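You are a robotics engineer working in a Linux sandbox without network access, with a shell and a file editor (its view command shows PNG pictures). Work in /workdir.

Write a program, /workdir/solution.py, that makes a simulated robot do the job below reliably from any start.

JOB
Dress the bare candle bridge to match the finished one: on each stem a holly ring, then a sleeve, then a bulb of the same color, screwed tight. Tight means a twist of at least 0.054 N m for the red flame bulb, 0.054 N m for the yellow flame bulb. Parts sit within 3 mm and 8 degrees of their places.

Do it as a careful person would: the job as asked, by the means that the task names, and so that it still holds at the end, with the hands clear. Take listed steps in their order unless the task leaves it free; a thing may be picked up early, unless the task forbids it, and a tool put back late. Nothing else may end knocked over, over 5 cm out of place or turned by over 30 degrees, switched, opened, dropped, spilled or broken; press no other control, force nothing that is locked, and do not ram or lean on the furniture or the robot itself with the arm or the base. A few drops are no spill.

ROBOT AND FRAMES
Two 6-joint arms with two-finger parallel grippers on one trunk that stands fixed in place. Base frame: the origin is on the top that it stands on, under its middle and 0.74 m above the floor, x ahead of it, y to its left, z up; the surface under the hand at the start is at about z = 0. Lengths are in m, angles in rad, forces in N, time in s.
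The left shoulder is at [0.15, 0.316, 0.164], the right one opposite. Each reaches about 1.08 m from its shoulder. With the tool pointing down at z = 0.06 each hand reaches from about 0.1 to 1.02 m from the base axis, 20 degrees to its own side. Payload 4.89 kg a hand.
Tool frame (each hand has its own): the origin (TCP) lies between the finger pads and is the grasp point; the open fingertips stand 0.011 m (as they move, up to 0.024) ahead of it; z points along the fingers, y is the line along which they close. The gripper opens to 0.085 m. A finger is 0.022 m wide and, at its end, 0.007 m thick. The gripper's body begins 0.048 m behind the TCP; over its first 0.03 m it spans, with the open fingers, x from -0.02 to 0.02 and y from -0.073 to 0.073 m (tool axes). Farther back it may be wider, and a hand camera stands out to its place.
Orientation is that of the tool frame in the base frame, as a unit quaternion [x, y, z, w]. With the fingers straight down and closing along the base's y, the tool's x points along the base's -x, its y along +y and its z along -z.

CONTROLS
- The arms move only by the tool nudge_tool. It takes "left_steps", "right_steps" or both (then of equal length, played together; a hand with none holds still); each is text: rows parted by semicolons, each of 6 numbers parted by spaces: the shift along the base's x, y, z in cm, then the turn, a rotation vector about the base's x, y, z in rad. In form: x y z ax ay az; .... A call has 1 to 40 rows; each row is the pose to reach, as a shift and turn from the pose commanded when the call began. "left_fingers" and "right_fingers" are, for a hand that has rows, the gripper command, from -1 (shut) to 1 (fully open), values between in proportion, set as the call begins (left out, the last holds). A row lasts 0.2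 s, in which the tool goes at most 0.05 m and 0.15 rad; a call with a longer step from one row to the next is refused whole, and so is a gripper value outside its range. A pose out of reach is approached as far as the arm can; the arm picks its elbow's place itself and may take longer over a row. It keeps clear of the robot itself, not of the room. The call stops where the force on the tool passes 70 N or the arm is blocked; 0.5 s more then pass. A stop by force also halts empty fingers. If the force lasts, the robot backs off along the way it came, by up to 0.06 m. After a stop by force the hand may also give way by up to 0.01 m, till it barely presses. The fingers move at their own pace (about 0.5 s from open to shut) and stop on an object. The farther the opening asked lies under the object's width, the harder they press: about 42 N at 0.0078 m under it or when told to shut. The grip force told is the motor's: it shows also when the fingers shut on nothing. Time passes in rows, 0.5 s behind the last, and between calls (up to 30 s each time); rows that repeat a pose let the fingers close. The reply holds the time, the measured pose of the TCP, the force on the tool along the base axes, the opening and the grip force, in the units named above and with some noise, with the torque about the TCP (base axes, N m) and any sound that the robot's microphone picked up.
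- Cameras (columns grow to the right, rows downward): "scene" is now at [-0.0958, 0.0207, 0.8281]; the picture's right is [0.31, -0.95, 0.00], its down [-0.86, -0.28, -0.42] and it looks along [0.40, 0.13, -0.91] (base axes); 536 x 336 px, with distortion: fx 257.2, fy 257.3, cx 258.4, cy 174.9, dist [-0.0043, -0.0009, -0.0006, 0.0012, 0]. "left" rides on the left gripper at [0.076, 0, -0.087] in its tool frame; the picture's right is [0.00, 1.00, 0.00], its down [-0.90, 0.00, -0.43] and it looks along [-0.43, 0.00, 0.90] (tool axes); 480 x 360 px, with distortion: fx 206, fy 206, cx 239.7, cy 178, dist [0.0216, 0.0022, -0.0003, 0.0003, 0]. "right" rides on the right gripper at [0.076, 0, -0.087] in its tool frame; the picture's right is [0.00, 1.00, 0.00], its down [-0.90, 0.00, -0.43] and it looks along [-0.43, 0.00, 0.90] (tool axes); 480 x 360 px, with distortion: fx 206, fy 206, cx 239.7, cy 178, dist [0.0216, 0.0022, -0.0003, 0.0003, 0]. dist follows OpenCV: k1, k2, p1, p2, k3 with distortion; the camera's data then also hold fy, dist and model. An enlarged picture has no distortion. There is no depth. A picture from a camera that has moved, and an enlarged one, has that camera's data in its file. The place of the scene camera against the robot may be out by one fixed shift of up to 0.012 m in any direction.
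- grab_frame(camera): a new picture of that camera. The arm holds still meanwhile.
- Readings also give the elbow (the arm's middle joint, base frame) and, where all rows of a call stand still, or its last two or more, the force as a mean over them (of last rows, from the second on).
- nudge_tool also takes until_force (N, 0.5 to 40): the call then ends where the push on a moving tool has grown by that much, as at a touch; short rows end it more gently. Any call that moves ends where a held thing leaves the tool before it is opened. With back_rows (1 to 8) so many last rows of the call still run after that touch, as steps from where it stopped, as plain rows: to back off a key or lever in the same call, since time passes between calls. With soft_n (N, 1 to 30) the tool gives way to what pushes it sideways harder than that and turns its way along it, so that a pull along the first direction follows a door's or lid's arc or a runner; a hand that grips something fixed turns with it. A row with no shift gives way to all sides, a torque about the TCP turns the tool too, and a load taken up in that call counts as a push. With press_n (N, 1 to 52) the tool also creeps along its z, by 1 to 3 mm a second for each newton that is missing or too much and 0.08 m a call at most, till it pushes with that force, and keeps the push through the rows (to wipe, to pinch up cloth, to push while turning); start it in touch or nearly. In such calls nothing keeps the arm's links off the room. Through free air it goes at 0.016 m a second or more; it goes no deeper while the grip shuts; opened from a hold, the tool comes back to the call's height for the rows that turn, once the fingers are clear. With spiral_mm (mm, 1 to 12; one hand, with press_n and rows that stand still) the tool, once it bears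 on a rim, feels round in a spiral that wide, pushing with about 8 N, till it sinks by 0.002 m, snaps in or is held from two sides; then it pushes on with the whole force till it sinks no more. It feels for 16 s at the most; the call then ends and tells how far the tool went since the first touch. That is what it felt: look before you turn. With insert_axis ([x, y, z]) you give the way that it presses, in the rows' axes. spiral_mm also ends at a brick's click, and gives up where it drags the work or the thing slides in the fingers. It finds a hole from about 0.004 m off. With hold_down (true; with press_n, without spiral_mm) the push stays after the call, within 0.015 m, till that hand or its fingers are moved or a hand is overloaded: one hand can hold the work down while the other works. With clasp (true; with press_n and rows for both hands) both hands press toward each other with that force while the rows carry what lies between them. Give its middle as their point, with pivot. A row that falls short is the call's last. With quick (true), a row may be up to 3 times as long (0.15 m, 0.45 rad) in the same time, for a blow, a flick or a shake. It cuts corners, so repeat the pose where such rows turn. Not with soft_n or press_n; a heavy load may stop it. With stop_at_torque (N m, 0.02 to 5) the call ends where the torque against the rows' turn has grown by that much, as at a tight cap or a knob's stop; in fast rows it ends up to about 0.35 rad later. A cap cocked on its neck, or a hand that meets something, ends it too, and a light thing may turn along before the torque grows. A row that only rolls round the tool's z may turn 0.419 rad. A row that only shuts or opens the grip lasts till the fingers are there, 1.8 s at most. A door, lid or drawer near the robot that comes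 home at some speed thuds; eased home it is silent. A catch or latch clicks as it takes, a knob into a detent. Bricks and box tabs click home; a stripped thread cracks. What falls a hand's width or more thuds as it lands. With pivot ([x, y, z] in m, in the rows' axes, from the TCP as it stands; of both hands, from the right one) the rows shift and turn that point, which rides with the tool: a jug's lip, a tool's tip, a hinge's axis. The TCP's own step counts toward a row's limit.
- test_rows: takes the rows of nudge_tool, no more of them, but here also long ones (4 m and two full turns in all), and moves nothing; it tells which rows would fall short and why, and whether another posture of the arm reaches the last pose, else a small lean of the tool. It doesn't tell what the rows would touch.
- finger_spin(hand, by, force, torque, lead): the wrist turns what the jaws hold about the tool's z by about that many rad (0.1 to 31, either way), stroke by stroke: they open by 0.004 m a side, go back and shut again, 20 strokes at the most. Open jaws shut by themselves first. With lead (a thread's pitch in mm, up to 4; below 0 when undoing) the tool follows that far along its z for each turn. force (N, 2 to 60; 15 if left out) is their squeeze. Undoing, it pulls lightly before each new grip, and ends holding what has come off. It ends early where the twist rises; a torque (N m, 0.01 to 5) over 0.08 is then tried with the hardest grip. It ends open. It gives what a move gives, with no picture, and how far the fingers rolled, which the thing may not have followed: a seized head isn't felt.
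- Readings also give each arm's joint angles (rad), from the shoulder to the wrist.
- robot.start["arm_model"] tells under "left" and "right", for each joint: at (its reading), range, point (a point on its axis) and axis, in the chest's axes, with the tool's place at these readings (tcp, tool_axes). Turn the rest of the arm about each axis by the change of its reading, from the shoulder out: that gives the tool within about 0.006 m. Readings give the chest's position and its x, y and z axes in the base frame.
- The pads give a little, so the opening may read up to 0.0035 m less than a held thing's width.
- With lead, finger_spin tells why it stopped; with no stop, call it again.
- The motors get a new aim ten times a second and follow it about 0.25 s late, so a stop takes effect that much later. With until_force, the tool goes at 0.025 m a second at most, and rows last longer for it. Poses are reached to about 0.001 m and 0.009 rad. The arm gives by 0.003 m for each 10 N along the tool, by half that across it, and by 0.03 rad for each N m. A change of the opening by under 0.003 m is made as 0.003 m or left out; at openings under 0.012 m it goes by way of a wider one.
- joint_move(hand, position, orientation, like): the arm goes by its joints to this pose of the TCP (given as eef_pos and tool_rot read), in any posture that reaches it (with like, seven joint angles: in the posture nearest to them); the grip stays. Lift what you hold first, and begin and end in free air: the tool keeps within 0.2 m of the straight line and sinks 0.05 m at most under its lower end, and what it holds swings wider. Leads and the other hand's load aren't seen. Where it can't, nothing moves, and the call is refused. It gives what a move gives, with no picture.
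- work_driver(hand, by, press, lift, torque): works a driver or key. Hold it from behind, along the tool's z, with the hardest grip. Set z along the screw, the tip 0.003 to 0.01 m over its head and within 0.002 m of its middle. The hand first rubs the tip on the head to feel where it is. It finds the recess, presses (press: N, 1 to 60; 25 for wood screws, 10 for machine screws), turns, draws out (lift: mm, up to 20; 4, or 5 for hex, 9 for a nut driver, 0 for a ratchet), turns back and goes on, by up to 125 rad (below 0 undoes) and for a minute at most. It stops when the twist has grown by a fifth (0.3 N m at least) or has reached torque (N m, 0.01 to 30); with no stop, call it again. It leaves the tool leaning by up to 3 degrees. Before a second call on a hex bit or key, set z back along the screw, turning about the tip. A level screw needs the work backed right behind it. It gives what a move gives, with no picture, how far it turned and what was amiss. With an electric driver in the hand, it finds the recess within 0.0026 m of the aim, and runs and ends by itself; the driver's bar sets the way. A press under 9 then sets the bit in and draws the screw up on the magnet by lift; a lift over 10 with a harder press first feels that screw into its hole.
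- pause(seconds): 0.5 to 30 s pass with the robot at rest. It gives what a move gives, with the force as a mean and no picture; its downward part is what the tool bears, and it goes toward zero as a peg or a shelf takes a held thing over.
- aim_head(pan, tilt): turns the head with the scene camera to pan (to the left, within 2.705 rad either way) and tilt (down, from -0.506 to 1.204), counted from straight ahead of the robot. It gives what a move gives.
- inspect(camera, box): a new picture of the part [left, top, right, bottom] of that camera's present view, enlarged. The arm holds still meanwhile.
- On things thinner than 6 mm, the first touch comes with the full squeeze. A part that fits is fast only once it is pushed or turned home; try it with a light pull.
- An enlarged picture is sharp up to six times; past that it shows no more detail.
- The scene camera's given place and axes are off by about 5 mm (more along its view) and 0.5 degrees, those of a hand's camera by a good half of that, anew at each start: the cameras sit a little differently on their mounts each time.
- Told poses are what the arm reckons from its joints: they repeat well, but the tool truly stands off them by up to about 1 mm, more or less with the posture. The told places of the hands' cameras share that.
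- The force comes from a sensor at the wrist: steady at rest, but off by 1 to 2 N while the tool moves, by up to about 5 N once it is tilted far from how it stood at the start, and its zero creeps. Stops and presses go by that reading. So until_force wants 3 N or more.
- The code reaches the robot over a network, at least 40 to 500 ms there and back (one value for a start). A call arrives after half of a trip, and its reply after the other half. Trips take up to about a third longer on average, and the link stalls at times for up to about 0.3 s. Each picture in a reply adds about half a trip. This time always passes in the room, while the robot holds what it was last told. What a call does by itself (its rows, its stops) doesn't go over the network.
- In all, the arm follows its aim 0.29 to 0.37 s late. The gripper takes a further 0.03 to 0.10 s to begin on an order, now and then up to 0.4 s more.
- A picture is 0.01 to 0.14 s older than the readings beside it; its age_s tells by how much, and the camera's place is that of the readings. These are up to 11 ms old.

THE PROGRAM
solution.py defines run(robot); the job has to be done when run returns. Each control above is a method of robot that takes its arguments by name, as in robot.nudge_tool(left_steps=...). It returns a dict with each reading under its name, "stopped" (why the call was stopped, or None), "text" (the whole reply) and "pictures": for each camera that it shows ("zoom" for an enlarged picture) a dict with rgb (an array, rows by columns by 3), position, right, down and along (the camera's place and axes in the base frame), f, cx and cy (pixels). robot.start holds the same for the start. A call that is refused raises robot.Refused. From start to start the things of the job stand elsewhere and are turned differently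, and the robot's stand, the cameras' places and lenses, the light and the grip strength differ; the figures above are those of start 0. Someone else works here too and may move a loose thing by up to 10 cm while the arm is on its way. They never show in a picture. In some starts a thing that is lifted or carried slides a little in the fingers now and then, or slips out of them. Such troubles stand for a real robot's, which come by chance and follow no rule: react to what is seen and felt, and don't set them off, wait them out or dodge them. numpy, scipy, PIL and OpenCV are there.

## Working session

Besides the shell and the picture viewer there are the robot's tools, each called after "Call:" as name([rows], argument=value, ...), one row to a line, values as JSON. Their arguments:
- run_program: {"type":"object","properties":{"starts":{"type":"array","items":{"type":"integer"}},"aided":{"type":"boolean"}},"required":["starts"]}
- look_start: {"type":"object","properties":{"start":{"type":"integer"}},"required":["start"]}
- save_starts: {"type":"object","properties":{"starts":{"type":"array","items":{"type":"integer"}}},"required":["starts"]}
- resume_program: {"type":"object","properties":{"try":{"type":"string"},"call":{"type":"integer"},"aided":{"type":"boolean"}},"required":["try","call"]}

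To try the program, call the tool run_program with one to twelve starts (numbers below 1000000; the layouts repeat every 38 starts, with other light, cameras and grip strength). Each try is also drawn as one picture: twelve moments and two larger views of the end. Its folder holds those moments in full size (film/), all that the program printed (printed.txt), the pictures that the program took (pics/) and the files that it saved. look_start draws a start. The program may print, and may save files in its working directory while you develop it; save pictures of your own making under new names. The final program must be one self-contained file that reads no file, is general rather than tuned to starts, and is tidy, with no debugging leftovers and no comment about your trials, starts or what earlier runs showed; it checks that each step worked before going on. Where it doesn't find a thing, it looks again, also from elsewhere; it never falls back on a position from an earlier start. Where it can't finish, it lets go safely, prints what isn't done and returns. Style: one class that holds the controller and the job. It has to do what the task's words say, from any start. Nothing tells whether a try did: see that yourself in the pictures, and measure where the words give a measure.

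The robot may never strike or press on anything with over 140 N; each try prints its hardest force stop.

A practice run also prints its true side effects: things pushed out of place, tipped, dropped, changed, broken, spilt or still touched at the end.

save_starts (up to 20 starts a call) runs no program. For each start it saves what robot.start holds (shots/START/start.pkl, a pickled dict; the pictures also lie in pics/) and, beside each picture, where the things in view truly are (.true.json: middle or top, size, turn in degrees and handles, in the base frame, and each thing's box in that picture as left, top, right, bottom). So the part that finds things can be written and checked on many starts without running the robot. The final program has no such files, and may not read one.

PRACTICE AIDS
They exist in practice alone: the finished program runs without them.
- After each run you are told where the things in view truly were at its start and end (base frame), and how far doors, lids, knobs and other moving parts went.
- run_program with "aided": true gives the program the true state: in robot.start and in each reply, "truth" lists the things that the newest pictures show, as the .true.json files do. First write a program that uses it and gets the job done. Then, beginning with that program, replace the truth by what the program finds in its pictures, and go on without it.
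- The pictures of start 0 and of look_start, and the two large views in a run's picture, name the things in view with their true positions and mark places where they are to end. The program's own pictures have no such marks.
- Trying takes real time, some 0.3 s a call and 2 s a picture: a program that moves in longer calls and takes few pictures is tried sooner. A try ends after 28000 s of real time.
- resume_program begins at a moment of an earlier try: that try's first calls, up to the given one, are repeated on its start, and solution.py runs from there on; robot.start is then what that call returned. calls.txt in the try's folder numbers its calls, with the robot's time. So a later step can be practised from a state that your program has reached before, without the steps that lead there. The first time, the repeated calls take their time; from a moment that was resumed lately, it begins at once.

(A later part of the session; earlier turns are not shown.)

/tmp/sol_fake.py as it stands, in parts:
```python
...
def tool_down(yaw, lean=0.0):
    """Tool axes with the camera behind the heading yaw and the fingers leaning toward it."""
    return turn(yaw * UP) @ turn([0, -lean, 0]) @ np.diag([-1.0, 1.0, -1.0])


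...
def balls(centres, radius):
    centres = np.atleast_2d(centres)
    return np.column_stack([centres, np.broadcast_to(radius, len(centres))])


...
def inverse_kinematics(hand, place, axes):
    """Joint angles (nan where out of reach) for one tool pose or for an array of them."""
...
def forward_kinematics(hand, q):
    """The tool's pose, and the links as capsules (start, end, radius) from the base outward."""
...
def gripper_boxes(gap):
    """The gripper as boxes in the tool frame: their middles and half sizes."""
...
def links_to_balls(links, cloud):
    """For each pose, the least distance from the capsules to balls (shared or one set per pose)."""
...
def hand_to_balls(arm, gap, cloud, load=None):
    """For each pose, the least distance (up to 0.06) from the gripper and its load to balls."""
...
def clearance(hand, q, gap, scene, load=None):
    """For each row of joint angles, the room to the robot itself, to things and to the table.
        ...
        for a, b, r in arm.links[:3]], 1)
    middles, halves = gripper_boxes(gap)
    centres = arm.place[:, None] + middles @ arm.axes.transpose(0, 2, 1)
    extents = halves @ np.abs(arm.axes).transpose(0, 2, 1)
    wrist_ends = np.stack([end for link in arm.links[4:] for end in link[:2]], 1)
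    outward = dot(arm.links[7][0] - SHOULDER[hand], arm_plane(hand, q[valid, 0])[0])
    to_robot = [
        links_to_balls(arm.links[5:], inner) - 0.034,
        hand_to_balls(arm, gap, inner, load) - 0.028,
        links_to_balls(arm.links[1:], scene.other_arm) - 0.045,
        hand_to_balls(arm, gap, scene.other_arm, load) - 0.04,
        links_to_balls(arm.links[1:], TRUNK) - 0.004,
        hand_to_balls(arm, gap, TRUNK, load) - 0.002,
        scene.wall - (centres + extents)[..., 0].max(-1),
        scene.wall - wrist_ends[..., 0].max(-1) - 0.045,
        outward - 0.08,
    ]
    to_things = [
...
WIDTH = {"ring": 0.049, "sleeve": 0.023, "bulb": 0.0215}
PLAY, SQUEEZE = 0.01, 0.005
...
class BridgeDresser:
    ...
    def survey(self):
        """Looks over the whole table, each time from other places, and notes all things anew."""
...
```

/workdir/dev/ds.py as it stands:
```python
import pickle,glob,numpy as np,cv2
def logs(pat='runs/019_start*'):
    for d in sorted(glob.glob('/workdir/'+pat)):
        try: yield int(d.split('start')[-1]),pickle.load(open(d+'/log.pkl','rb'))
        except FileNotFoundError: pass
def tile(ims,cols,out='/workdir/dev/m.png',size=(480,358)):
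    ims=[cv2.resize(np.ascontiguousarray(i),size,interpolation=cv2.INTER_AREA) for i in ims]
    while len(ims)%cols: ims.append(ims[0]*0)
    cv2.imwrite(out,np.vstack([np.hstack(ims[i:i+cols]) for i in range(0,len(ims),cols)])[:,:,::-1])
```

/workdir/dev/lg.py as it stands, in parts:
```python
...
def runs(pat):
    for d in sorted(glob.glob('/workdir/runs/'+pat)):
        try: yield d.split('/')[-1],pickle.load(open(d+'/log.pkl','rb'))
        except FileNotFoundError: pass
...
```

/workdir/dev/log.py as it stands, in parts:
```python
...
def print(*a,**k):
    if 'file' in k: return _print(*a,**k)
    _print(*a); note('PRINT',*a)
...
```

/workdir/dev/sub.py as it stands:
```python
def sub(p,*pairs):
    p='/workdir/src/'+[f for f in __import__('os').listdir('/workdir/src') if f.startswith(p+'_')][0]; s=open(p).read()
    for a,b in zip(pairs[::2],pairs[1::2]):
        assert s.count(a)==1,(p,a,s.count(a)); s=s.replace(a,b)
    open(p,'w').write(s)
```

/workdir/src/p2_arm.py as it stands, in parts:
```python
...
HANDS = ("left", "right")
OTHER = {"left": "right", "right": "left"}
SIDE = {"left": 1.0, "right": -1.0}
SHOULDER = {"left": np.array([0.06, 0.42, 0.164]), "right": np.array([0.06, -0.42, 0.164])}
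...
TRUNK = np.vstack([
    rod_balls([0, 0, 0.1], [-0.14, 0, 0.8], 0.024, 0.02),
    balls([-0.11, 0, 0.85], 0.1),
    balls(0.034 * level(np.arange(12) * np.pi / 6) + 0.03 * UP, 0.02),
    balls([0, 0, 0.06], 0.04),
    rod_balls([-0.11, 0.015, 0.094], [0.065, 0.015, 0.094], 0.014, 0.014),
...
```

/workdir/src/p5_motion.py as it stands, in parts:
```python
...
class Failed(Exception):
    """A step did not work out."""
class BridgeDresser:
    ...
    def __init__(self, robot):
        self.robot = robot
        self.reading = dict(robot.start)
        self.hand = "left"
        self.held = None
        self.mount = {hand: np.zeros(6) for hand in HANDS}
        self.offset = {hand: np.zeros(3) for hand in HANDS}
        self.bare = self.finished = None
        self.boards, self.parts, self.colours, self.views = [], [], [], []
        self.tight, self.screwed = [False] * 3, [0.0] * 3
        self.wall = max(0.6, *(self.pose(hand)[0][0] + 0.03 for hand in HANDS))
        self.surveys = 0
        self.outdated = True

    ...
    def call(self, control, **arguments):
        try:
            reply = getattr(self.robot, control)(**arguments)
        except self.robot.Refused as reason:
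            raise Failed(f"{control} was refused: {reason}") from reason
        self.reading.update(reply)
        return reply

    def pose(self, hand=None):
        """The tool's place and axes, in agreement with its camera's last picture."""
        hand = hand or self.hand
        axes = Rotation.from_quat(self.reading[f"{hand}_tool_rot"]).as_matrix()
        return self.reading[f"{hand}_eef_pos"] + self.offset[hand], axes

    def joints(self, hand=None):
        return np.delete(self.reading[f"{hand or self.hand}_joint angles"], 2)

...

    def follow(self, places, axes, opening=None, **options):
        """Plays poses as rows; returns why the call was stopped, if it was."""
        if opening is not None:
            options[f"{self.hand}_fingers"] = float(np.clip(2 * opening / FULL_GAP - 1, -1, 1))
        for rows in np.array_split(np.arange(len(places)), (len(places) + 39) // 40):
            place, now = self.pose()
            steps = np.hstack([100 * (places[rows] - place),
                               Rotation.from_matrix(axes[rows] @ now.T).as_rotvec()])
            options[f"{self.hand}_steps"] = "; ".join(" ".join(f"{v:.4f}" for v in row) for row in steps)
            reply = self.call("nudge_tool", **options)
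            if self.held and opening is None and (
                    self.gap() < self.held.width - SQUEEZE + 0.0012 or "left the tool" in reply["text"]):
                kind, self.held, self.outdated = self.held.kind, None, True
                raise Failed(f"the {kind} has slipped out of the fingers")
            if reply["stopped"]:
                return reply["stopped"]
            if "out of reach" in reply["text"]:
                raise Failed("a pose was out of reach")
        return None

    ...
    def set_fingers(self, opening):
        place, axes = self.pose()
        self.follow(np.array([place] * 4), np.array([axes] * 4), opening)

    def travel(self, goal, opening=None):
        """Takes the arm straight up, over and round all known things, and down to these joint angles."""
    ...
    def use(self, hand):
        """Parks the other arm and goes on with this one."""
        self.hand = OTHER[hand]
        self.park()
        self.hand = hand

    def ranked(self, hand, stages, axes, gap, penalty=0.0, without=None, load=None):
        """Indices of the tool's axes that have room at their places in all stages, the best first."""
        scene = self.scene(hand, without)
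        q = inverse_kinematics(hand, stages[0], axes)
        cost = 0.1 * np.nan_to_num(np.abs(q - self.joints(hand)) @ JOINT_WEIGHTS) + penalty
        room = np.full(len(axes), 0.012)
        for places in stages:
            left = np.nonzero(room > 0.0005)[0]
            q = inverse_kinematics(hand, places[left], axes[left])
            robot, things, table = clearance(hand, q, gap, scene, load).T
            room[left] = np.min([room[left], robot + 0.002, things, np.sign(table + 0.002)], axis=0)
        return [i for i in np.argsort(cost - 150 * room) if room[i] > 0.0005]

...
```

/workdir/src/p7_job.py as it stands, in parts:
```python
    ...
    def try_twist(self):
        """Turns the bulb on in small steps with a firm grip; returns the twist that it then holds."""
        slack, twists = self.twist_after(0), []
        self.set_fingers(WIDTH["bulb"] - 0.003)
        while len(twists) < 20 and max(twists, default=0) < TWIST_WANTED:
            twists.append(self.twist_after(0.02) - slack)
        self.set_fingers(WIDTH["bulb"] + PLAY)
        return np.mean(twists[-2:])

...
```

Call:
resume_program(try="025_start5", call=206, aided=true)

```text
start 5: the program ran to its end; ended at 582 s after 73 calls; force stops 0; side effects: none; picture: runs/026_start5/film.png
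truly, at the start (base frame, m): bare candle bridge middle [0.37, -0.165, 0.071], turned -178.0 degrees; holly ring middle [0.234, -0.068, 0.006], turned 108.0 degrees; short candle sleeve middle [0.176, -0.001, 0.03], turned -158.0 degrees; holly ring middle [0.204, 0.153, 0.006], turned -11.0 degrees; tall candle sleeve middle [0.306, -0.087, 0.043], turned 10.0 degrees; holly ring middle [0.182, 0.25, 0.006], turned 32.0 degrees; short candle sleeve middle [0.441, 0.215, 0.03], turned 5.0 degrees; red flame bulb middle [0.194, -0.297, 0.011], turned -84.0 degrees; yellow flame bulb middle [0.144, -0.201, 0.011], turned -20.0 degrees; finished candle bridge middle [0.56, -0.13, 0.093], turned -90.0 degrees; bulb holder middle [0.26, -0.39, 0.01], turned -90.0 degrees; peg board middle [0.33, 0.13, 0.013], turned -90.0 degrees
truly, at the end (base frame, m): bare candle bridge middle [0.37, -0.165, 0.071], turned -178.0 degrees; holly ring middle [0.37, -0.165, 0.05], turned 92.0 degrees; short candle sleeve middle [0.285, -0.168, 0.066], turned -174.0 degrees; holly ring middle [0.454, -0.161, 0.03], turned 2.0 degrees; tall candle sleeve middle [0.369, -0.165, 0.099], turned -5.0 degrees; holly ring middle [0.285, -0.168, 0.03], turned -104.0 degrees; short candle sleeve middle [0.455, -0.162, 0.066], turned 171.0 degrees; red flame bulb middle [0.194, -0.297, 0.011], turned -84.0 degrees; red flame bulb middle [0.088, -0.279, 0.011], turned -136.0 degrees; finished candle bridge middle [0.56, -0.13, 0.093], turned -90.0 degrees; bulb holder middle [0.26, -0.39, 0.01], turned -90.0 degrees; peg board middle [0.33, 0.13, 0.013], turned -90.0 degrees
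oot_top_z': [0.129, 0.186]}
   [0.06, 0.05, 0.06] after pause 0.04 q6 0.044 gap 0.0217 force 5.7 {'centre': [0.37, -0.165, 0.158], 'yaw': 39.0, 'tilt': 0, 'foot_top_z': [0.129, 0.186]} 
   [0.07, 0.05, 0.03] after pause 0.04 q6 -0.019 gap 0.0217 force 5.4 {'centre': [0.37, -0.165, 0.158], 'yaw': 39.0, 'tilt': 0, 'foot_top_z': [0.129, 0.186]} 
   [0.04, 0.06, 0.03] after pause 0.02 q6 -0.075 gap 0.0217 force 5.2 {'centre': [0.37, -0.165, 0.158], 'yaw': 39.0, 'tilt': 0, 'foot_top_z': [0.129, 0.186]} 
   [0.03, 0.01, 0.03] after pause 0.02 q6 -0.14 gap 0.0217 force 5.5 {'centre': [0.37, -0.165, 0.158], 'yaw': 39.0, 'tilt': 0, 'foot_top_z': [0.129, 0.186]} 
open -0.01 {'centre': [0.37, -0.165, 0.158], 'yaw': 39.0, 'tilt': 0, 'foot_top_z': [0.129, 0.186]}
squeeze 0.005 gap 0.0217 force 19.9 Tz 0.0 {'centre': [0.37, -0.165, 0.158], 'yaw': 39.0, 'tilt': 0, 'foot_top_z': [0.129, 0.186]}
   [0.09, 0.08, 0.07] after pause 0.05 q6 -0.195 gap 0.0217 force 19.7 {'centre': [0.37, -0.165, 0.158], 'yaw': 36.0, 'tilt': 0, 'foot_top_z': [0.129, 0.186]} 
   [0.08, 0.09, 0.08] after pause 0.06 q6 -0.257 gap 0.0217 force 19.9 {'centre': [0.37, -0.165, 0.158], 'yaw': 32.0, 'tilt': 0, 'foot_top_z': [0.129, 0.186]} 
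   [0.09, 0.1, 0.16] after pause 0.12 q6 -0.314 gap 0.0217 force 19.8 {'centre': [0.37, -0.165, 0.158], 'yaw': 29.0, 'tilt': 0, 'foot_top_z': [0.129, 0.186]} 
   [0.17, 0.07, 0.11] after pause -0.02 q6 -0.375 gap 0.0211 force 19.6 {'centre': [0.37, -0.165, 0.158], 'yaw': 29.0, 'tilt': 0, 'foot_top_z': [0.129, 0.186]} 
open 0.01 {'centre': [0.37, -0.165, 0.158], 'yaw': 29.0, 'tilt': 0, 'foot_top_z': [0.129, 0.186]}
squeeze 0.008 gap 0.0211 force 20.0 Tz -0.02 {'centre': [0.37, -0.165, 0.158], 'yaw': 29.0, 'tilt': 0, 'foot_top_z': [0.129, 0.186]}
   [0.12, 0.11, 0.18] after pause 0.19 q6 -0.433 gap 0.0211 force 20.4 {'centre': [0.37, -0.165, 0.158], 'yaw': 29.0, 'tilt': 0, 'foot_top_z': [0.129, 0.186]} 
   [0.19, 0.21, 0.25] after pause 0.16 q6 -0.494 gap 0.0211 force 20.5 {'centre': [0.37, -0.165, 0.158], 'yaw': 29.0, 'tilt': 0, 'foot_top_z': [0.129, 0.186]} 
   [0.27, 0.29, 0.3] after pause 0.26 q6 -0.552 gap 0.0217 force 20.3 {'centre': [0.37, -0.165, 0.158], 'yaw': 29.0, 'tilt': 0, 'foot_top_z': [0.129, 0.186]} 
   [0.28, 0.28, 0.27] after pause 0.25 q6 -0.611 gap 0.0217 force 20.7 {'centre': [0.37, -0.165, 0.158], 'yaw': 29.0, 'tilt': 0, 'foot_top_z': [0.129, 0.186]} 
open 0.01 {'centre': [0.37, -0.165, 0.158], 'yaw': 29.0, 'tilt': 0, 'foot_top_z': [0.129, 0.186]}
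```

```bash
cd /workdir
cat dev/sub.py; cat dev/lg.py; grep -l "test_rows" dev/*.py; cat > dev/t40.py <<'E'
import sys; sys.argv=['x']
exec(open('/workdir/dev/lg.py').read())
(_,L),=runs('025_start12')
np.set_printoptions(precision=4,suppress=True,linewidth=200)
def terms(hand,q,gap):
    arm=forward_kinematics(hand,q[None]); t=np.linspace(0,1,9)[:,None]
    out={}
    for j,(a,b,r) in enumerate(arm.links[:3]):
        inner=np.concatenate([a[:,None]+t*(b-a)[:,None],np.full((1,9,1),r)],-1)
        for k in (4,5,6,7): out[(j,k)]=round(float(links_to_balls(arm.links[k:k+1],inner)[0]),4)
        out[(j,'h')]=round(float(hand_to_balls(arm,gap,inner)[0]),4)
    return {k:v for k,v in out.items() if v<0.06}
for i in (79,80,113):
    e=L['pics'][i]; q=e['q']['right']; a=forward_kinematics('right',q)
    print(i,q,a.place,a.axes[:,2],terms('right',q,0.0416))
for dz in (0.0934,0.0677,0.0512,0.03):
    q=inverse_kinematics('right',np.array([0.1756,-0.351,dz]),a.axes); print(dz,q,terms('right',q,0.0416))
E
python3 dev/t40.py
```

```text
def sub(p,*pairs):
    p='/workdir/src/'+[f for f in __import__('os').listdir('/workdir/src') if f.startswith(p+'_')][0]; s=open(p).read()
    for a,b in zip(pairs[::2],pairs[1::2]):
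        assert s.count(a)==1,(p,a,s.count(a)); s=s.replace(a,b)
    open(p,'w').write(s)
# load a logged run for offline work
import sys,time,glob,pickle
exec(open('/workdir/dev/ds.py').read())
exec(''.join(open('/workdir/src/'+f).read() for f in['p1_shapes.py','p2_arm.py','p3_view.py','p4_find.py','p4b_measure.py','p4c_grasp.py']))
np.set_printoptions(precision=4,suppress=True,linewidth=200)
def runs(pat):
    for d in sorted(glob.glob('/workdir/runs/'+pat)):
        try: yield d.split('/')[-1],pickle.load(open(d+'/log.pkl','rb'))
        except FileNotFoundError: pass
def view(L,i,mount=None):
    e=L['pics'][i]; p=dict(e['pic']); p['rgb']=cv2.imdecode(p['rgb'],1); return make_view(p,e['mount'] if mount is None else mount)
def drawn(v,t,txt=''):
    im=v.rgb.copy()
    if t is not None:
        for p in project(v,edges_of(v,t)[0])[::2]: cv2.circle(im,tuple(int(round(np.clip(a,-999,999)*8)) for a in p),6,(0,255,255),-1,cv2.LINE_AA,3)
    cv2.putText(im,txt,(3,20),0,0.7,(0,0,255),2); return im
def refit(L,f):
    v=view(L,f['pic']); t=Rec(**{'gripped':False,**f['before']}); a,k=f['args']
    return v,globals()[f['fn']](v,t.foot if f['fn']=='measure_socket' else t,*a,**k)
if __name__=='__main__' and sys.argv[0].endswith('lg.py'):
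    (n,L),=runs(sys.argv[1]); F={f['pic']:f for f in L['fits']}; ims=[]
    for i in map(int,sys.argv[2:]):
        f=F.get(i); ims.append(drawn(view(L,i),f and Rec(**{'gripped':False,**f['after']}),'%d %s'%(i,'%s %.2f'%(f['who'],f['after']['score']) if f else '')))
    tile(ims,min(4,len(ims)))
def wide(L,i):
    e=L['pics'][i]; v=view(L,i)
    clouds=[TRUNK]+[arm_balls(h,e['q'][h])[4*(h==e['hand']):] for h in HANDS]
    return add_layers(v,covered(v,np.vstack(clouds),0.004)|covered_by_fingers(v,e['gap']))
dev/e1.py
dev/e4.py
dev/e5.py
79 [ 0.028 -0.871  2.461  1.52   1.691 -1.018] [ 0.2068 -0.3109  0.1835] [-0.0661 -0.1218 -0.9904] {(1, 'h'): 0.0439, (2, 4): 0.041, (2, 'h'): 0.0554}
80 [ 0.555 -0.379  2.672  1.815  2.173  2.316] [ 0.1755 -0.352   0.0766] [-0.0237 -0.6812 -0.7317] {(0, 'h'): 0.0324, (1, 'h'): 0.0354, (2, 4): 0.041}
113 [ 0.553 -0.374  2.672  1.819  2.173  2.314] [ 0.176 -0.352  0.076] [-0.0257 -0.6815 -0.7313] {(0, 'h'): 0.0328, (1, 'h'): 0.0361, (2, 4): 0.041}
0.0934 [ 0.5578 -0.4264  2.6376  1.7293  2.1708  2.3191] {(0, 'h'): 0.0334, (1, 'h'): 0.0305, (2, 4): 0.041}
0.0677 [ 0.5578 -0.3415  2.6842  1.8608  2.1708  2.3191] {(0, 'h'): 0.0335, (1, 'h'): 0.0402, (2, 4): 0.041}
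0.0512 [ 0.5578 -0.2755  2.7116  1.9543  2.1708  2.3191] {(0, 'h'): 0.0336, (1, 'h'): 0.0479, (2, 4): 0.041, (2, 6): 0.0588}
0.03 [ 0.5578 -0.176   2.7432  2.0854  2.1708  2.3191] {(0, 4): 0.0542, (0, 5): 0.0529, (0, 'h'): 0.0337, (1, 6): 0.0541, (1, 'h'): 0.0578, (2, 4): 0.041, (2, 6): 0.0462}
```

```bash
cd /workdir; cat > dev/e21.py <<'E'
# boundary of the robot's self clearance against the model
import pickle,re,time
def experiment(s):
    rnd=np.random.default_rng(int(s.pose('left')[0][0]*1e4)); out=[]
    s.wall=0.7
    s.survey()
    for hand in HANDS:
        s.use(hand)
        s.travel(inverse_kinematics(hand,np.array([0.36,-SIDE[hand]*-0.2,0.3]),tool_down(0)),0.035)
        scene=s.scene(hand,other_joints=s.joints(OTHER[hand])); scene.things=balls([[2,0,0],[2,0,0]],0.01)
        room=lambda q: clearance(hand,q,0.035,scene)
        q0=s.joints(); n=0
        while n<130:
            c=SHOULDER[hand]*[1,1,0] if rnd.random()<0.8 else np.zeros(3)
            P=c+np.column_stack([rnd.uniform(0,0.25,300),SIDE[hand]*rnd.uniform(-0.3,0.08,300) if c.any() else rnd.uniform(-.15,.15,300),rnd.uniform(0.02,0.2,300)])
            A=np.array([tool_down(rnd.uniform(0,6.28),rnd.uniform(-0.8,0.8)) for _ in P])
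            Q=inverse_kinematics(hand,P,A); R=room(Q)
            good=np.nonzero((R[:,0]>-0.02)&(R[:,0]<-0.012)&(R[:,2]>0))[0]
            for i in good[:6]:
                way=np.linspace(q0,Q[i],200); r=room(way)[:,0]
                k=np.argmax(r<0.016)
                if k<5 or r[k:].max()>0.018: continue
                rows=np.vstack([np.linspace(q0,way[k],17)[1:],np.linspace(way[k],Q[i],25)[1:]])
                arm=forward_kinematics(hand,rows); place,now=s.pose()
                steps=np.hstack([100*(arm.place-place),Rotation.from_matrix(arm.axes@now.T).as_rotvec()])
                try: t=s.robot.test_rows(**{hand+'_steps':"; ".join(" ".join(f"{v:.4f}" for v in row) for row in steps)})['text']
                except s.robot.Refused as e: t='REFUSED '+str(e)
                out.append(dict(hand=hand,rows=rows,text=t,other=s.joints(OTHER[hand]))); n+=1
    pickle.dump(out,open('bound.pkl','wb'))
E
sh dev/mk.sh dev/log.py; cat dev/e21.py >> solution.py; cat dev/mk.sh
```

```text
cd /workdir; cat src/p1_shapes.py src/p2_arm.py src/p3_view.py src/p4_find.py src/p4b_measure.py src/p4c_grasp.py src/p5_motion.py src/p6_look.py src/p7_job.py "$@" > solution.py
```

Call:
run_program(starts=[0,12])

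```text
start 0: the program ran to its end; ended at 148 s after 290 calls; force stops 0; side effects: none; picture: runs/027_start0/film.png
truly, at the start (base frame, m): bare candle bridge middle [0.252, 0.09, 0.071], turned -92.0 degrees; holly ring middle [0.183, 0.35, 0.006], turned 178.0 degrees; short candle sleeve middle [0.139, 0.284, 0.03], turned 103.0 degrees; holly ring middle [0.084, 0.076, 0.006], turned -19.0 degrees; tall candle sleeve middle [0.407, 0.183, 0.043], turned 55.0 degrees; holly ring middle [0.407, 0.108, 0.006], turned -20.0 degrees; short candle sleeve middle [0.023, 0.139, 0.03], turned -35.0 degrees; red flame bulb middle [0.283, -0.122, 0.011], turned 86.0 degrees; yellow flame bulb middle [0.12, -0.174, 0.011], turned 127.0 degrees; red flame bulb middle [0.352, 0.011, 0.011], turned -163.0 degrees; finished candle bridge middle [0.51, 0.12, 0.093], turned -90.0 degrees; bulb holder middle [0.21, -0.14, 0.01], turned -90.0 degrees; peg board middle [0.28, 0.38, 0.013], turned -90.0 degrees
truly, at the end (base frame, m): bare candle bridge middle [0.252, 0.09, 0.071], turned -92.0 degrees; holly ring middle [0.183, 0.35, 0.006], turned 178.0 degrees; short candle sleeve middle [0.139, 0.284, 0.03], turned 103.0 degrees; holly ring middle [0.084, 0.076, 0.006], turned -19.0 degrees; tall candle sleeve middle [0.407, 0.183, 0.043], turned 55.0 degrees; holly ring middle [0.407, 0.108, 0.006], turned -20.0 degrees; short candle sleeve middle [0.023, 0.139, 0.03], turned -35.0 degrees; red flame bulb middle [0.283, -0.122, 0.011], turned 86.0 degrees; yellow flame bulb middle [0.12, -0.174, 0.011], turned 127.0 degrees; red flame bulb middle [0.352, 0.011, 0.011], turned -163.0 degrees; bulb holder middle [0.21, -0.14, 0.01],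 turned -90.0 degrees; finished candle bridge middle [0.51, 0.12, 0.093], turned -90.0 degrees

start 12: the program ran to its end; ended at 107 s after 293 calls; force stops 0; side effects: none; picture: runs/027_start12/film.png
truly, at the start (base frame, m): bare candle bridge middle [0.315, 0.014, 0.071], turned -84.0 degrees; holly ring middle [0.468, 0.316, 0.006], turned -25.0 degrees; short candle sleeve middle [0.383, 0.418, 0.03], turned -145.0 degrees; holly ring middle [0.418, 0.106, 0.006], turned 27.0 degrees; tall candle sleeve middle [0.502, 0.093, 0.043], turned -139.0 degrees; holly ring middle [0.215, 0.315, 0.006], turned 63.0 degrees; short candle sleeve middle [0.187, 0.025, 0.03], turned -135.0 degrees; red flame bulb middle [0.192, -0.23, 0.011], turned 47.0 degrees; yellow flame bulb middle [0.175, -0.366, 0.011], turned -73.0 degrees; red flame bulb middle [0.5, -0.128, 0.011], turned 75.0 degrees; finished candle bridge middle [0.61, 0.02, 0.093], turned -90.0 degrees; bulb holder middle [0.31, -0.24, 0.01], turned -90.0 degrees; peg board middle [0.38, 0.28, 0.013], turned -90.0 degrees
truly, at the end (base frame, m): bare candle bridge middle [0.315, 0.014, 0.071], turned -84.0 degrees; holly ring middle [0.468, 0.316, 0.006], turned -25.0 degrees; short candle sleeve middle [0.383, 0.418, 0.03], turned -145.0 degrees; holly ring middle [0.418, 0.106, 0.006], turned 27.0 degrees; tall candle sleeve middle [0.502, 0.093, 0.043], turned -139.0 degrees; holly ring middle [0.215, 0.315, 0.006], turned 63.0 degrees; short candle sleeve middle [0.187, 0.025, 0.03], turned -135.0 degrees; red flame bulb middle [0.192, -0.23, 0.011], turned 47.0 degrees; yellow flame bulb middle [0.175, -0.366, 0.011], turned -73.0 degrees; red flame bulb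 middle [0.5, -0.128, 0.011], turned 75.0 degrees; bulb holder middle [0.31, -0.24, 0.01], turned -90.0 degrees; finished candle bridge middle [0.61, 0.02, 0.093], turned -90.0 degrees
```

```bash
cd /workdir; cat runs/027_start0/printed.txt | tail -5; cat > dev/t41.py <<'E'
import sys,re; sys.argv=['x']
exec(open('/workdir/dev/lg.py').read())
B=[b for r in('027_start0','027_start12') for b in pickle.load(open(f'/workdir/runs/{r}/bound.pkl','rb'))]
def terms(hand,q,gap):
    arm=forward_kinematics(hand,q[None]); t=np.linspace(0,1,9)[:,None]
    out={}; mid,hal=gripper_boxes(gap)
    clouds=[np.concatenate([a[:,None]+t*(b-a)[:,None],np.full((1,9,1),r)],-1) for a,b,r in arm.links[:3]]+[TRUNK[None]]
    for j,inner in enumerate(clouds):
        for k in (5,6,7)+((1,2,3,4) if j==3 else ()): out[(j,k)]=float(links_to_balls(arm.links[k:k+1],inner)[0])-(0.004 if j==3 else 0.034)
        loc=(inner[0,:,:3]-arm.place[0])@arm.axes[0]
        d=np.linalg.norm(np.maximum(np.abs(loc[:,None]-mid)-hal,0),axis=-1)-inner[0,:,3:4]
        for k in range(len(mid)): out[(j,'h%d'%(k if k<5 else 5+(k-5)%3))]=min(out.get((j,'h%d'%(k if k<5 else 5+(k-5)%3)),9),float(d[:,k].min())-(0.002 if j==3 else 0.028))
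    return out
print(len(B)); print(B[0]['text'][:600]); print(B[1]['text'][:600])
res={}
for b in B:
    t=b['text']; m=re.search(r'rows? (\d+)',t)
    if 'every row' in t: k=39; tag='free'
    elif not m: print(t[:200]); continue
    else: k=int(m.group(1))-1; tag='hit'
    T=terms(b['hand'],b['rows'][k],0.035); key=min(T,key=T.get)
    res.setdefault(key,[]).append((round(1000*T[key]),tag,k))
for key in sorted(res,key=str): print(key,sorted([v for v,t,k in res[key] if t=='hit'])[::-1][:30],'free',sum(t=='free' for v,t,k in res[key]))
E
python3 dev/t41.py
```

```text
531
left hand would fall short: row 36, 37, 38, 39, 40 (row 36: the arm would meet the robot's body; short by 0.004 m and 0.035 rad; no clear posture reaches the last pose from here; it does with the tool turned by [0.0, 0.262, -0.052] rad about the base axes)
left hand would fall short: row 31, 32, 33, 34, 35, 36, 37, 38, 39, 40 (row 31: the arm would meet the robot's body; short by 0.003 m and 0.052 rad; no clear posture reaches the last pose from here; it does with the tool turned by [-0.035, -0.227, 0.122] rad about the base axes)
(0, 'h0') [13] free 5
(0, 'h2') [9] free 0
(0, 'h5') [4, 2] free 0
(0, 'h7') [10, 1, 0, -10, -11, -16] free 1
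(0, 5) [15, -1, -1, -2, -2, -2, -2, -2, -3, -3, -3, -3, -3, -3, -3, -3, -4, -4, -4, -4, -4, -5, -6] free 1
(1, 'h0') [15, 13, 1, 0, -2, -3, -3, -3, -5, -5, -5, -6, -6, -6, -7, -7, -7, -7, -7, -7, -8, -8, -8, -8, -8, -8, -8, -9, -9, -9] free 34
(1, 'h1') [-4, -10] free 0
(1, 'h2') [-2, -5, -5, -6, -6, -6, -6, -7, -7, -7, -8, -10, -10, -10, -10, -10, -12, -12, -12, -12, -13, -13, -13, -14, -15, -15, -15, -15, -15, -16] free 36
(1, 'h4') [-10, -12] free 3
(1, 'h5') [1, 1, -1, -1, -2, -3, -3, -4, -4, -4, -5, -5, -5, -5, -5, -5, -5, -7, -7, -8, -10, -11, -11, -12, -17] free 6
(1, 'h7') [15, -8, -8, -8, -9, -10, -10, -10, -10, -11, -11, -11, -11, -12, -12, -13, -13, -13, -13, -13, -13, -14, -14, -14, -14, -15, -15, -15, -18, -19] free 11
(1, 6) [-12] free 0
(2, 6) [32, 15, 12, 4, -2, -3, -3, -3, -3, -3, -4, -4, -4, -4, -4, -4, -4, -4, -4, -4, -4, -4, -4, -4, -5, -5, -5, -5, -5, -5] free 0
(3, 'h0') [16, -12, -15, -16, -16, -16, -16, -17, -19, -19, -20] free 20
(3, 'h1') [-3, -7, -16] free 1
(3, 'h2') [-13, -15, -18, -20] free 11
(3, 'h4') [37, -14] free 1
(3, 'h5') [38, -8, -15] free 7
(3, 'h6') [-7, -12, -15, -16] free 5
(3, 'h7') [76, 16, 14, 14, -5, -14, -15, -16, -16, -16, -16, -16, -19] free 4
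(3, 3) [16, 5, 0, -9, -9, -10, -11, -12, -14, -15, -15, -15, -16, -17] free 1
(3, 6) [63, -9, -11, -14, -15, -20] free 9
(3, 7) [-17, -20, -24] free 2
```

```bash
cd /workdir; cat >> dev/t41.py <<'E'
print()
for b in B:
    t=b['text']; m=re.search(r'rows? (\d+)',t)
    if 'every row' in t or not m: continue
    k=int(m.group(1))-1; T=terms(b['hand'],b['rows'][k],0.035); key=sorted(T,key=T.get)[:3]
    if T[key[0]]>0.0015:
        a=forward_kinematics(b['hand'],b['rows'][k])
        print(b['hand'],k,[(x,round(1000*T[x])) for x in key],a.place.round(3),a.axes[:,2].round(2),b['rows'][k].round(2),t[t.index('(')+1:][:75], t[t.index('row'):t.index('(')][:40])
E
python3 dev/t41.py | sed -n '/^$/,$p'
```

```text
left 15 [((3, 3), 16), ((1, 'h0'), 26), ((1, 'h7'), 28)] [0.256 0.43  0.191] [ 0.1   0.16 -0.98] [-0.71 -1.09  2.54  1.63  1.63 -2.58] row 16: the arm would meet the robot's body; short by 0.01 m and 0.07 rad;  row 16, 17, 18, 19, 20, 21, 22, 23, 24, 
left 22 [((0, 'h7'), 10), ((0, 'h5'), 10), ((1, 'h0'), 11)] [0.185 0.465 0.05 ] [-0.55  0.2  -0.81] [-0.53 -0.37  2.71  1.91  2.04  2.19] row 23: the arm would meet the robot's body; short by 0.005 m and 0.035 rad row 23, 24, 25, 26, 27, 28, 29, 30, 31, 
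left 26 [((0, 'h5'), 2), ((0, 'h6'), 5), ((0, 'h2'), 8)] [0.157 0.497 0.05 ] [-0.68  0.05 -0.74] [-0.77 -0.27  2.68  1.86  2.1  -0.63] row 27: the arm would meet the robot's body; short by 0.003 m and 0.017 rad row 27, 28, 29, 30, 31, 32, 33, 34, 35, 
left 25 [((2, 6), 4), ((1, 6), 7), ((0, 5), 16)] [0.133 0.139 0.063] [ 0.47 -0.06 -0.88] [ 1.2  -0.17  2.75  2.83  2.   -2.  ] row 26: the arm would meet the robot's body; short by 0.0 m and 2.217 rad;  row 26, 27, 28, 29, 30, 31, 32, 33, 34, 
left 15 [((1, 'h0'), 15), ((1, 'h7'), 15), ((2, 'h0'), 26)] [0.214 0.497 0.137] [-0.32 -0.18 -0.93] [-1.02 -0.62  2.49  1.54  1.75  2.25] row 16: the arm would meet the robot's body; short by 0.011 m and 3.683 rad row 16, 35, 36, 37, 38, 39, 40 
left 39 [((0, 'h0'), 13), ((1, 'h0'), 13), ((1, 'h4'), 14)] [0.145 0.27  0.184] [ 0.43 -0.   -0.9 ] [ 0.6  -1.29  2.65  1.74  1.82 -2.59] row 40: the arm would meet the robot's body; short by 0.001 m and 3.072 rad row 40 
left 17 [((2, 6), 12), ((1, 6), 16), ((0, 5), 22)] [0.25  0.144 0.113] [ 0.47 -0.14 -0.87] [ 0.71 -0.34  2.73  2.86  1.77 -2.48] row 18: joint 6 at its end (1 is at the shoulder); short by 0.002 m and 0.5 row 18, 19, 20, 21, 22, 23, 24, 25, 26, 
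left 15 [((1, 'h7'), 15), ((1, 'h0'), 19), ((1, 'h6'), 25)] [0.221 0.482 0.136] [-0.35 -0.24 -0.91] [-0.96 -0.55  2.46  1.5   1.72  2.3 ] row 16: the arm would meet the robot's body; short by 0.011 m and 3.77 rad; row 16, 31, 32, 33, 34, 35, 36, 37, 38, 
right 13 [((3, 'h7'), 76), ((3, 'h4'), 80), ((3, 'h0'), 83)] [ 0.177 -0.035  0.101] [ 0.11  0.08 -0.99] [ 0.96 -0.1   2.39  2.42  1.61 -2.25] row 14: joint 6 at its end (1 is at the shoulder); short by 0.005 m and 0.9 row 14, 15, 16, 17, 18, 19, 20, 21, 22, 
right 28 [((3, 3), 5), ((1, 'h7'), 18), ((1, 'h6'), 20)] [ 0.229 -0.485  0.211] [-0.07  0.03 -1.  ] [-1.1  -0.93  2.4   1.41  1.62  2.07] row 29: the arm would meet the robot's body; short by 0.003 m and 4.468 rad row 29, 32, 33, 34, 35, 36, 37, 38, 39, 
right 15 [((3, 'h0'), 16), ((3, 'h7'), 22), ((3, 'h1'), 26)] [ 0.135 -0.068  0.052] [ 0.14  0.07 -0.99] [ 1.04 -0.07  2.55  2.62  1.66 -2.3 ] row 16: joint 6 at its end (1 is at the shoulder); short by 0.004 m and 0.8 row 16, 17, 18, 19, 20, 21, 22, 23, 24, 
right 15 [((3, 'h7'), 16), ((3, 'h1'), 22), ((3, 'h0'), 23)] [ 0.124 -0.022  0.096] [ 0.45  0.29 -0.85] [ 1.29  0.    2.57  3.02  1.92 -2.08] row 16: joint 6 at its end (1 is at the shoulder); short by 0.005 m and 0.9 row 16, 17, 18, 19, 20, 21, 22, 23, 24, 
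right 22 [((0, 'h2'), 9), ((0, 'h5'), 12), ((1, 'h0'), 12)] [ 0.189 -0.453  0.076] [-0.54 -0.31 -0.78] [-0.37 -0.41  2.65  1.78  2.08 -0.67] row 23: the arm would meet the robot's body; short by 0.003 m and 0.0 rad;  row 23, 24, 25, 26, 27, 28, 29, 30, 31, 
right 13 [((3, 6), 63), ((3, 5), 70), ((3, 7), 86)] [0.185 0.067 0.154] [ 0.33  0.2  -0.92] [ 1.16  0.04  2.2   2.57  1.79 -2.06] row 14: joint 6 at its end (1 is at the shoulder); short by 0.007 m and 1.0 row 14, 15, 16, 17, 18, 19, 20, 21, 22, 
right 15 [((3, 'h7'), 14), ((3, 'h0'), 21), ((3, 'h6'), 30)] [ 0.108 -0.078  0.076] [-0.25 -0.2  -0.95] [ 0.96 -0.03  2.3   1.96  1.48 -2.23] row 16: joint 6 at its end (1 is at the shoulder); short by 0.005 m and 1.1 row 16, 17, 18, 19, 20, 21, 22, 23, 24, 
left 14 [((2, 6), 32), ((0, 5), 36), ((1, 6), 39)] [0.134 0.154 0.196] [ 0.5  -0.29 -0.82] [ 1.07 -0.82  2.68  2.4   1.88 -2.25] row 15: joint 6 at its end (1 is at the shoulder); short by 0.002 m and 0.6 row 15, 16, 17, 18, 19, 20, 21, 22, 23, 
left 15 [((2, 6), 15), ((1, 6), 18), ((0, 5), 28)] [0.214 0.112 0.066] [ 0.33 -0.17 -0.93] [ 0.79 -0.15  2.72  2.94  1.69 -2.53] row 16: joint 6 at its end (1 is at the shoulder); short by 0.002 m and 0.5 row 16, 17, 18, 19, 20, 21, 22, 23, 24, 
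left 24 [((0, 'h5'), 4), ((0, 'h6'), 12), ((1, 'h0'), 13)] [0.181 0.411 0.054] [-0.62  0.21 -0.75] [-0.28 -0.26  2.63  1.74  1.96  2.52] row 25: the arm would meet the robot's body; short by 0.004 m and 0.035 rad row 25, 26, 27, 28, 29, 30, 31, 32, 33, 
left 15 [((3, 'h7'), 14), ((3, 'h0'), 18), ((3, 'h6'), 24)] [0.106 0.039 0.056] [-0.41  0.18 -0.89] [ 0.94  0.13  2.21  1.93  1.34 -2.4 ] row 16: joint 6 at its end (1 is at the shoulder); short by 0.005 m and 0.9 row 16, 17, 18, 19, 20, 21, 22, 23, 24, 
right 15 [((0, 5), 15), ((1, 'h0'), 18), ((1, 'h1'), 20)] [ 0.117 -0.218  0.137] [ 0.3   0.13 -0.94] [ 0.77 -1.11  2.73  1.93  1.69 -2.48] row 16: the arm would meet the robot's body; short by 0.007 m and 2.531 rad row 16, 17, 18, 19, 20, 21, 22, 23, 24, 
right 14 [((3, 'h4'), 37), ((3, 'h1'), 37), ((3, 7), 50)] [ 0.077 -0.056  0.208] [ 0.17  0.05 -0.98] [ 1.25 -0.35  2.25  2.01  1.72 -1.92] row 15: joint 6 at its end (1 is at the shoulder); short by 0.007 m and 1.2 row 15, 16, 17, 18, 19, 20, 21, 22, 23, 
right 14 [((3, 'h5'), 38), ((3, 'h7'), 41), ((3, 'h6'), 45)] [ 0.073 -0.061  0.171] [-0.31 -0.22 -0.93] [ 1.04 -0.13  2.11  1.62  1.42 -2.34] row 15: joint 6 at its end (1 is at the shoulder); short by 0.005 m and 0.9 row 15, 16, 17, 18, 19, 20, 21, 22, 23, 
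right 16 [((1, 'h0'), 13), ((1, 'h7'), 23), ((2, 'h0'), 23)] [ 0.249 -0.483  0.135] [-0.12  0.06 -0.99] [-0.96 -0.76  2.55  1.67  1.63  2.18] row 17: the arm would meet the robot's body; short by 0.001 m and 2.548 rad row 17, 18, 19, 20, 21, 22, 23, 24, 25, 
```

```bash
cd /workdir; python3 - <<'E'
exec(open('/workdir/dev/sub.py').read())
sub('p2','''        hand_to_balls(arm, gap, inner, load) - 0.028,
''','''        hand_to_balls(arm, gap, inner[:, :9], load) - 0.04,
        hand_to_balls(arm, gap, inner[:, 9:], load) - 0.03,
''')
sub('p5','''    def follow(self, places, axes, opening=None, **options):
        """Plays poses as rows; returns why the call was stopped, if it was."""
''','''    def play(self, places, axes, **options):
        place, now = self.pose()
        rows = np.hstack([100 * (places - place), Rotation.from_matrix(axes @ now.T).as_rotvec()])
        text = "; ".join(" ".join(f"{value:.4f}" for value in row) for row in rows)
        return self.call("nudge_tool", **{f"{self.hand}_steps": text}, **options)

    def follow(self, places, axes, opening=None, **options):
        """Takes the tool through these poses; returns why it was stopped, if it was."""
''','''            place, now = self.pose()
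            steps = np.hstack([100 * (places[rows] - place),
                               Rotation.from_matrix(axes[rows] @ now.T).as_rotvec()])
            options[f"{self.hand}_steps"] = "; ".join(" ".join(f"{v:.4f}" for v in row) for row in steps)
            reply = self.call("nudge_tool", **options)
''','''            reply = self.play(places[rows], axes[rows], **options)
''','''            if "out of reach" in reply["text"]:
                raise Failed("a pose was out of reach")
''','''            if short := re.search(r"out of reach.*?row (\\d+)", reply["text"]):
                self.dead_ends[self.hand].append(self.joints())
                back = np.arange(rows[int(short.group(1)) - 1])[::-1][:4]
                if len(back):
                    self.play(places[back], axes[back])
                raise Failed("a pose was out of reach")
''','''        self.bare = self.finished = None
''','''        self.dead_ends = {hand: [] for hand in HANDS}
        self.bare = self.finished = None
''','''            room[left] = np.min([room[left], robot + 0.002, things, np.sign(table + 0.002)], axis=0)
''','''            for dead_end in self.dead_ends[hand]:
                robot[np.abs(q - dead_end).max(-1) < 0.15] = -1
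            room[left] = np.min([room[left], robot + 0.002, things, np.sign(table + 0.002)], axis=0)
''')
sub('p7','self.set_fingers(WIDTH["bulb"] - 0.003)','self.set_fingers(WIDTH["bulb"] - SQUEEZE)')
E
head -60 src/p1_shapes.py; cat dev/fake.py
```

```text
"""Dress the bare candle bridge to match the finished one: rings, then sleeves, then bulbs."""
from types import SimpleNamespace as Rec

import cv2
import numpy as np
from scipy.optimize import least_squares
from scipy.spatial.transform import Rotation

# ---------------------------------------------------------------- shapes of the things (m)

UP = np.array([0.0, 0.0, 1.0])
KINDS = ("ring", "sleeve", "bulb")
BRIDGE_SIZE = (0.25, 0.072, 0.024)
STEP_SIZE = (0.08, 0.072, 0.044)
BOARD_SIZE = (0.16, 0.054, 0.02)
STEM_OFFSETS = (-0.085, 0.0, 0.085)
STEM_FEET = (0.024, 0.044, 0.024)
STEM_TOPS = (0.097, 0.142, 0.097)
STEM_RADIUS = 0.009
SOCKET_BORE, SOCKET_RIM = 0.007, 0.0079
RING_RADIUS, RING_BORE, RING_HEIGHT = 0.025, 0.009, 0.012
BERRY_RADIUS, BERRY_CIRCLE, BERRY_HEIGHT = 0.0027, 0.0184, 0.013
SLEEVE_RADIUS, SLEEVE_BORE = 0.0117, 0.0089
SHORT, TALL = 0.06, 0.085
BULB_RADIUS, BULB_LENGTH, BULB_WAIST = 0.011, 0.057, 0.029
THREAD_START, THREAD_END, THREAD_ANGLE = 0.006, 0.0125, 6 * np.pi
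# Profiles are (height from the lower end, radius).
THREAD = ((0.0, 0.0035), (0.0025, 0.0056), (0.013, 0.0056))
NECK = ((0.013, 0.0073), (0.017, 0.0083))
GLASS = ((0.017, 0.0083), (0.024, 0.011), (0.034, 0.011), (0.046, 0.0073), (0.057, 0.0018))


def unit(v):
    return v / (np.linalg.norm(v, axis=-1, keepdims=True) + 1e-12)


def dot(a, b):
    return np.sum(a * b, axis=-1)


def level(angle):
    """The horizontal unit vector(s) at this heading."""
    return np.stack([np.cos(angle), np.sin(angle), np.zeros_like(angle)], -1)


def heading(v):
    return float(np.arctan2(v[1], v[0]))


def turn(vector):
    return Rotation.from_rotvec(vector).as_matrix()


def turn_between(a, b):
    """The smallest rotation that takes the unit vector a to b."""
    axis = np.cross(a, b)
    return turn(unit(axis) * np.arctan2(np.linalg.norm(axis), a @ b))


def tool_down(yaw, lean=0.0):
# kinematic stand-in with truth-based perception: catches typos and planning gaps
import numpy as np,pickle,sys,json,time,traceback
exec(open('/tmp/sol_fake.py').read().split('# DEV')[0])
def world(n,rng):
    T={}
    for c in('scene','left','right'):
        for t in json.load(open(f'/workdir/shots/{n}/pics/000_{c}.true.json'))['things']: T[t['name'],tuple(t['centre'])]=t
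    F=[];P=[]
    for t in T.values():
        nm=t['name']; c=np.array(t['centre']); y=np.radians(t['yaw'])
        if 'bridge' in nm: F.append(fixture('bridge',[*c[:2],y],score=1,fin='fin' in nm))
        elif 'board' in nm or 'holder' in nm: F.append(fixture('board',[*c[:2],y],score=1))
    for t in sorted(T.values(),key=lambda t:t['tilt']):
        nm=t['name']; c=np.array(t['centre']); L=t['size'][2]
        if 'bridge' in nm or 'board' in nm or 'holder' in nm: continue
        kind='ring' if 'ring' in nm else 'sleeve' if 'sleeve' in nm else 'bulb'; cl=np.vstack([outline_balls(x) for x in F+P])
        opts=[part(kind,c-ax*L/2,ax,length=L,colour=nm.split()[0] if kind=='bulb' else None,score=1) for ax in([UP] if t['tilt']<45 else level(rng.uniform(0,7,30)))]
        P.append(max(opts,key=lambda p:min(0,distance_between(thing_balls(p),cl))))
    want=[('ring',0.012,None)]*3+[('sleeve',SHORT,None)]*2+[('sleeve',TALL,None),('bulb',0.057,'yellow')]+[('bulb',0.057,'red')]*2
    for p in P: want.remove(next(w for w in want if w[0]==p.kind and abs(w[1]-p.length)<0.002 and w[2]==p.colour))
    for k,L,c in want:
        cl=np.vstack([outline_balls(x) for x in F+P]+[TRUNK]+[balls(SHOULDER[h]*[1,1,0],0.12) for h in HANDS])
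        while True:
            p=part(k,[rng.uniform(0.1,0.45),rng.uniform(-0.4,0.4),0.011*(k=='bulb')],level(rng.uniform(0,7)) if k=='bulb' else UP,length=L,colour=c,score=1)
            if distance_between(thing_balls(p),cl)>0.01: P.append(p); break
    return F,P
wid=lambda t,R:t.length if abs(t.axis@R[:,1])>0.9 else WIDTH[t.kind]
class Fake:
    class Refused(Exception): pass
    def __init__(s,n,seed):
        s.start=pickle.load(open(f'/workdir/shots/{n}/start.pkl','rb')); s.r=dict(s.start); s.r['text']='twist'; s.r['stopped']=None
        s.F,s.P=world(n,np.random.default_rng(seed)); s.held=None; s.pics=0; s.picks=0
    def tool(s,h): return np.array(s.r[h+'_eef_pos']),Rotation.from_quat(s.r[h+'_tool_rot']).as_matrix()
    def nudge_tool(s,**k):
        for h in HANDS:
            if h+'_steps' in k:
                rows=np.array([[float(x) for x in r.split()] for r in k[h+'_steps'].split(';')]); assert len(rows)<=40
                d=np.diff(np.vstack([np.zeros(6),rows]),axis=0); assert np.linalg.norm(d[:,:3],axis=1).max()<5.001
                Rs=Rotation.from_rotvec(np.vstack([np.zeros(3),rows[:,3:]])); assert (Rs[1:]*Rs[:-1].inv()).magnitude().max()<0.1501
                s.r['time_s']+=0.2*len(rows)+0.8; p0,R0=s.tool(h)
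                if h+'_fingers' in k:
                    g=(k[h+'_fingers']+1)*0.0425
                    if s.held and g>s.w:
                        t=moved(s.held,p0,R0); s.held=None
                        if t.foot[2]<0.016: s.P.append(t)
                    near=[t for t in s.P if np.linalg.norm(middle(t)-p0)<0.05 and g<wid(t,R0) and abs((middle(t)-p0)@R0[:,1])<0.003]
                    if near: s.held=as_held(near[0],p0,R0); s.P=[t for t in s.P if t is not near[0]]; s.picks+=1; s.w=wid(near[0],R0)
                    s.r[h+'_finger_gap']=s.w if s.held else g
                p=p0+rows[-1,:3]/100; R=turn(rows[-1,3:])@R0
                s.r['stopped']=None
                if k.get('until_force')==3: p=p+0.004*UP; s.r['stopped']='t'
                if k.get('until_force')==6 and s.held and s.held.kind=='bulb' and p[2]>0.09: p=p+0.005*UP; s.r['stopped']='t'
                if s.r[h+'_finger_gap']<0.001 and abs(p[2]-p0[2]+0.0007)<1e-4: s.P=[moved(t,(p-p0)*[.5,.5,0]) if np.linalg.norm(middle(t)-p0)<0.04 else t for t in s.P]
                q=inverse_kinematics(h,p,R)
                if not(np.all(q>JOINT_LOW-0.05) and np.all(q<JOINT_HIGH+0.05)): print('!! LIMIT',q,traceback.extract_stack()[-5].name)
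                s.r[h+'_eef_pos']=p; s.r[h+'_tool_rot']=Rotation.from_matrix(R).as_quat(); s.r[h+'_joint angles']=np.insert(q,2,0)
                s.r[h+'_torque']=[0,0,0.12*(np.abs(rows[-1,3:]).max()>0.01)]
        return dict(s.r)
    def finger_spin(s,**k): return {**s.r,'fingers rolled':18.5}
    def inspect(s,camera,box):
        s.pics+=1; p,R=s.tool(camera); A=CAMERA_AXES@R.T; z=480/(box[2]-box[0])
        return {'pictures':{'zoom':dict(rgb=np.zeros((358,480,3),'u1'),position=p+R@CAMERA_PLACE,right=A[0],down=A[1],along=A[2],f=206*z,cx=(240-box[0])*z,cy=(178-box[1])*z)}}
ok=lambda t:changed(t,score=1)
measure_loose=measure_held=measure_fitted=lambda v,t,*a,**k:ok(t)
BridgeDresser.check_stems=lambda s:None
measure_socket=lambda v,top,*a:ok(part('socket',top+1e-6))
find_fixtures=lambda v,kind:[changed(f) for f in W.F if f.kind==kind]
holly_on=lambda v,b:b.fin
bulb_colour=lambda v,p:'yellow' if p[0,2]>0.14 else 'red'
is_gone=lambda v,t:False
evidence=lambda v,l,p,*a:np.ones(len(p))
def add_layers(v,h): v.shown=np.ones((358,480),'f4')*~h; return v
find_parts=lambda v:[ok(t) for t in W.P if is_in_sight(v,t)]
for a in sys.argv[1:] or ['0']:
    n=int(a); t=time.time(); W=Fake(n%38,n); run(W); print('==',n,'cpu %.0f'%(time.time()-t),'robot %.0f'%W.r['time_s'],'pics',W.pics,'picks',W.picks,flush=True)
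```

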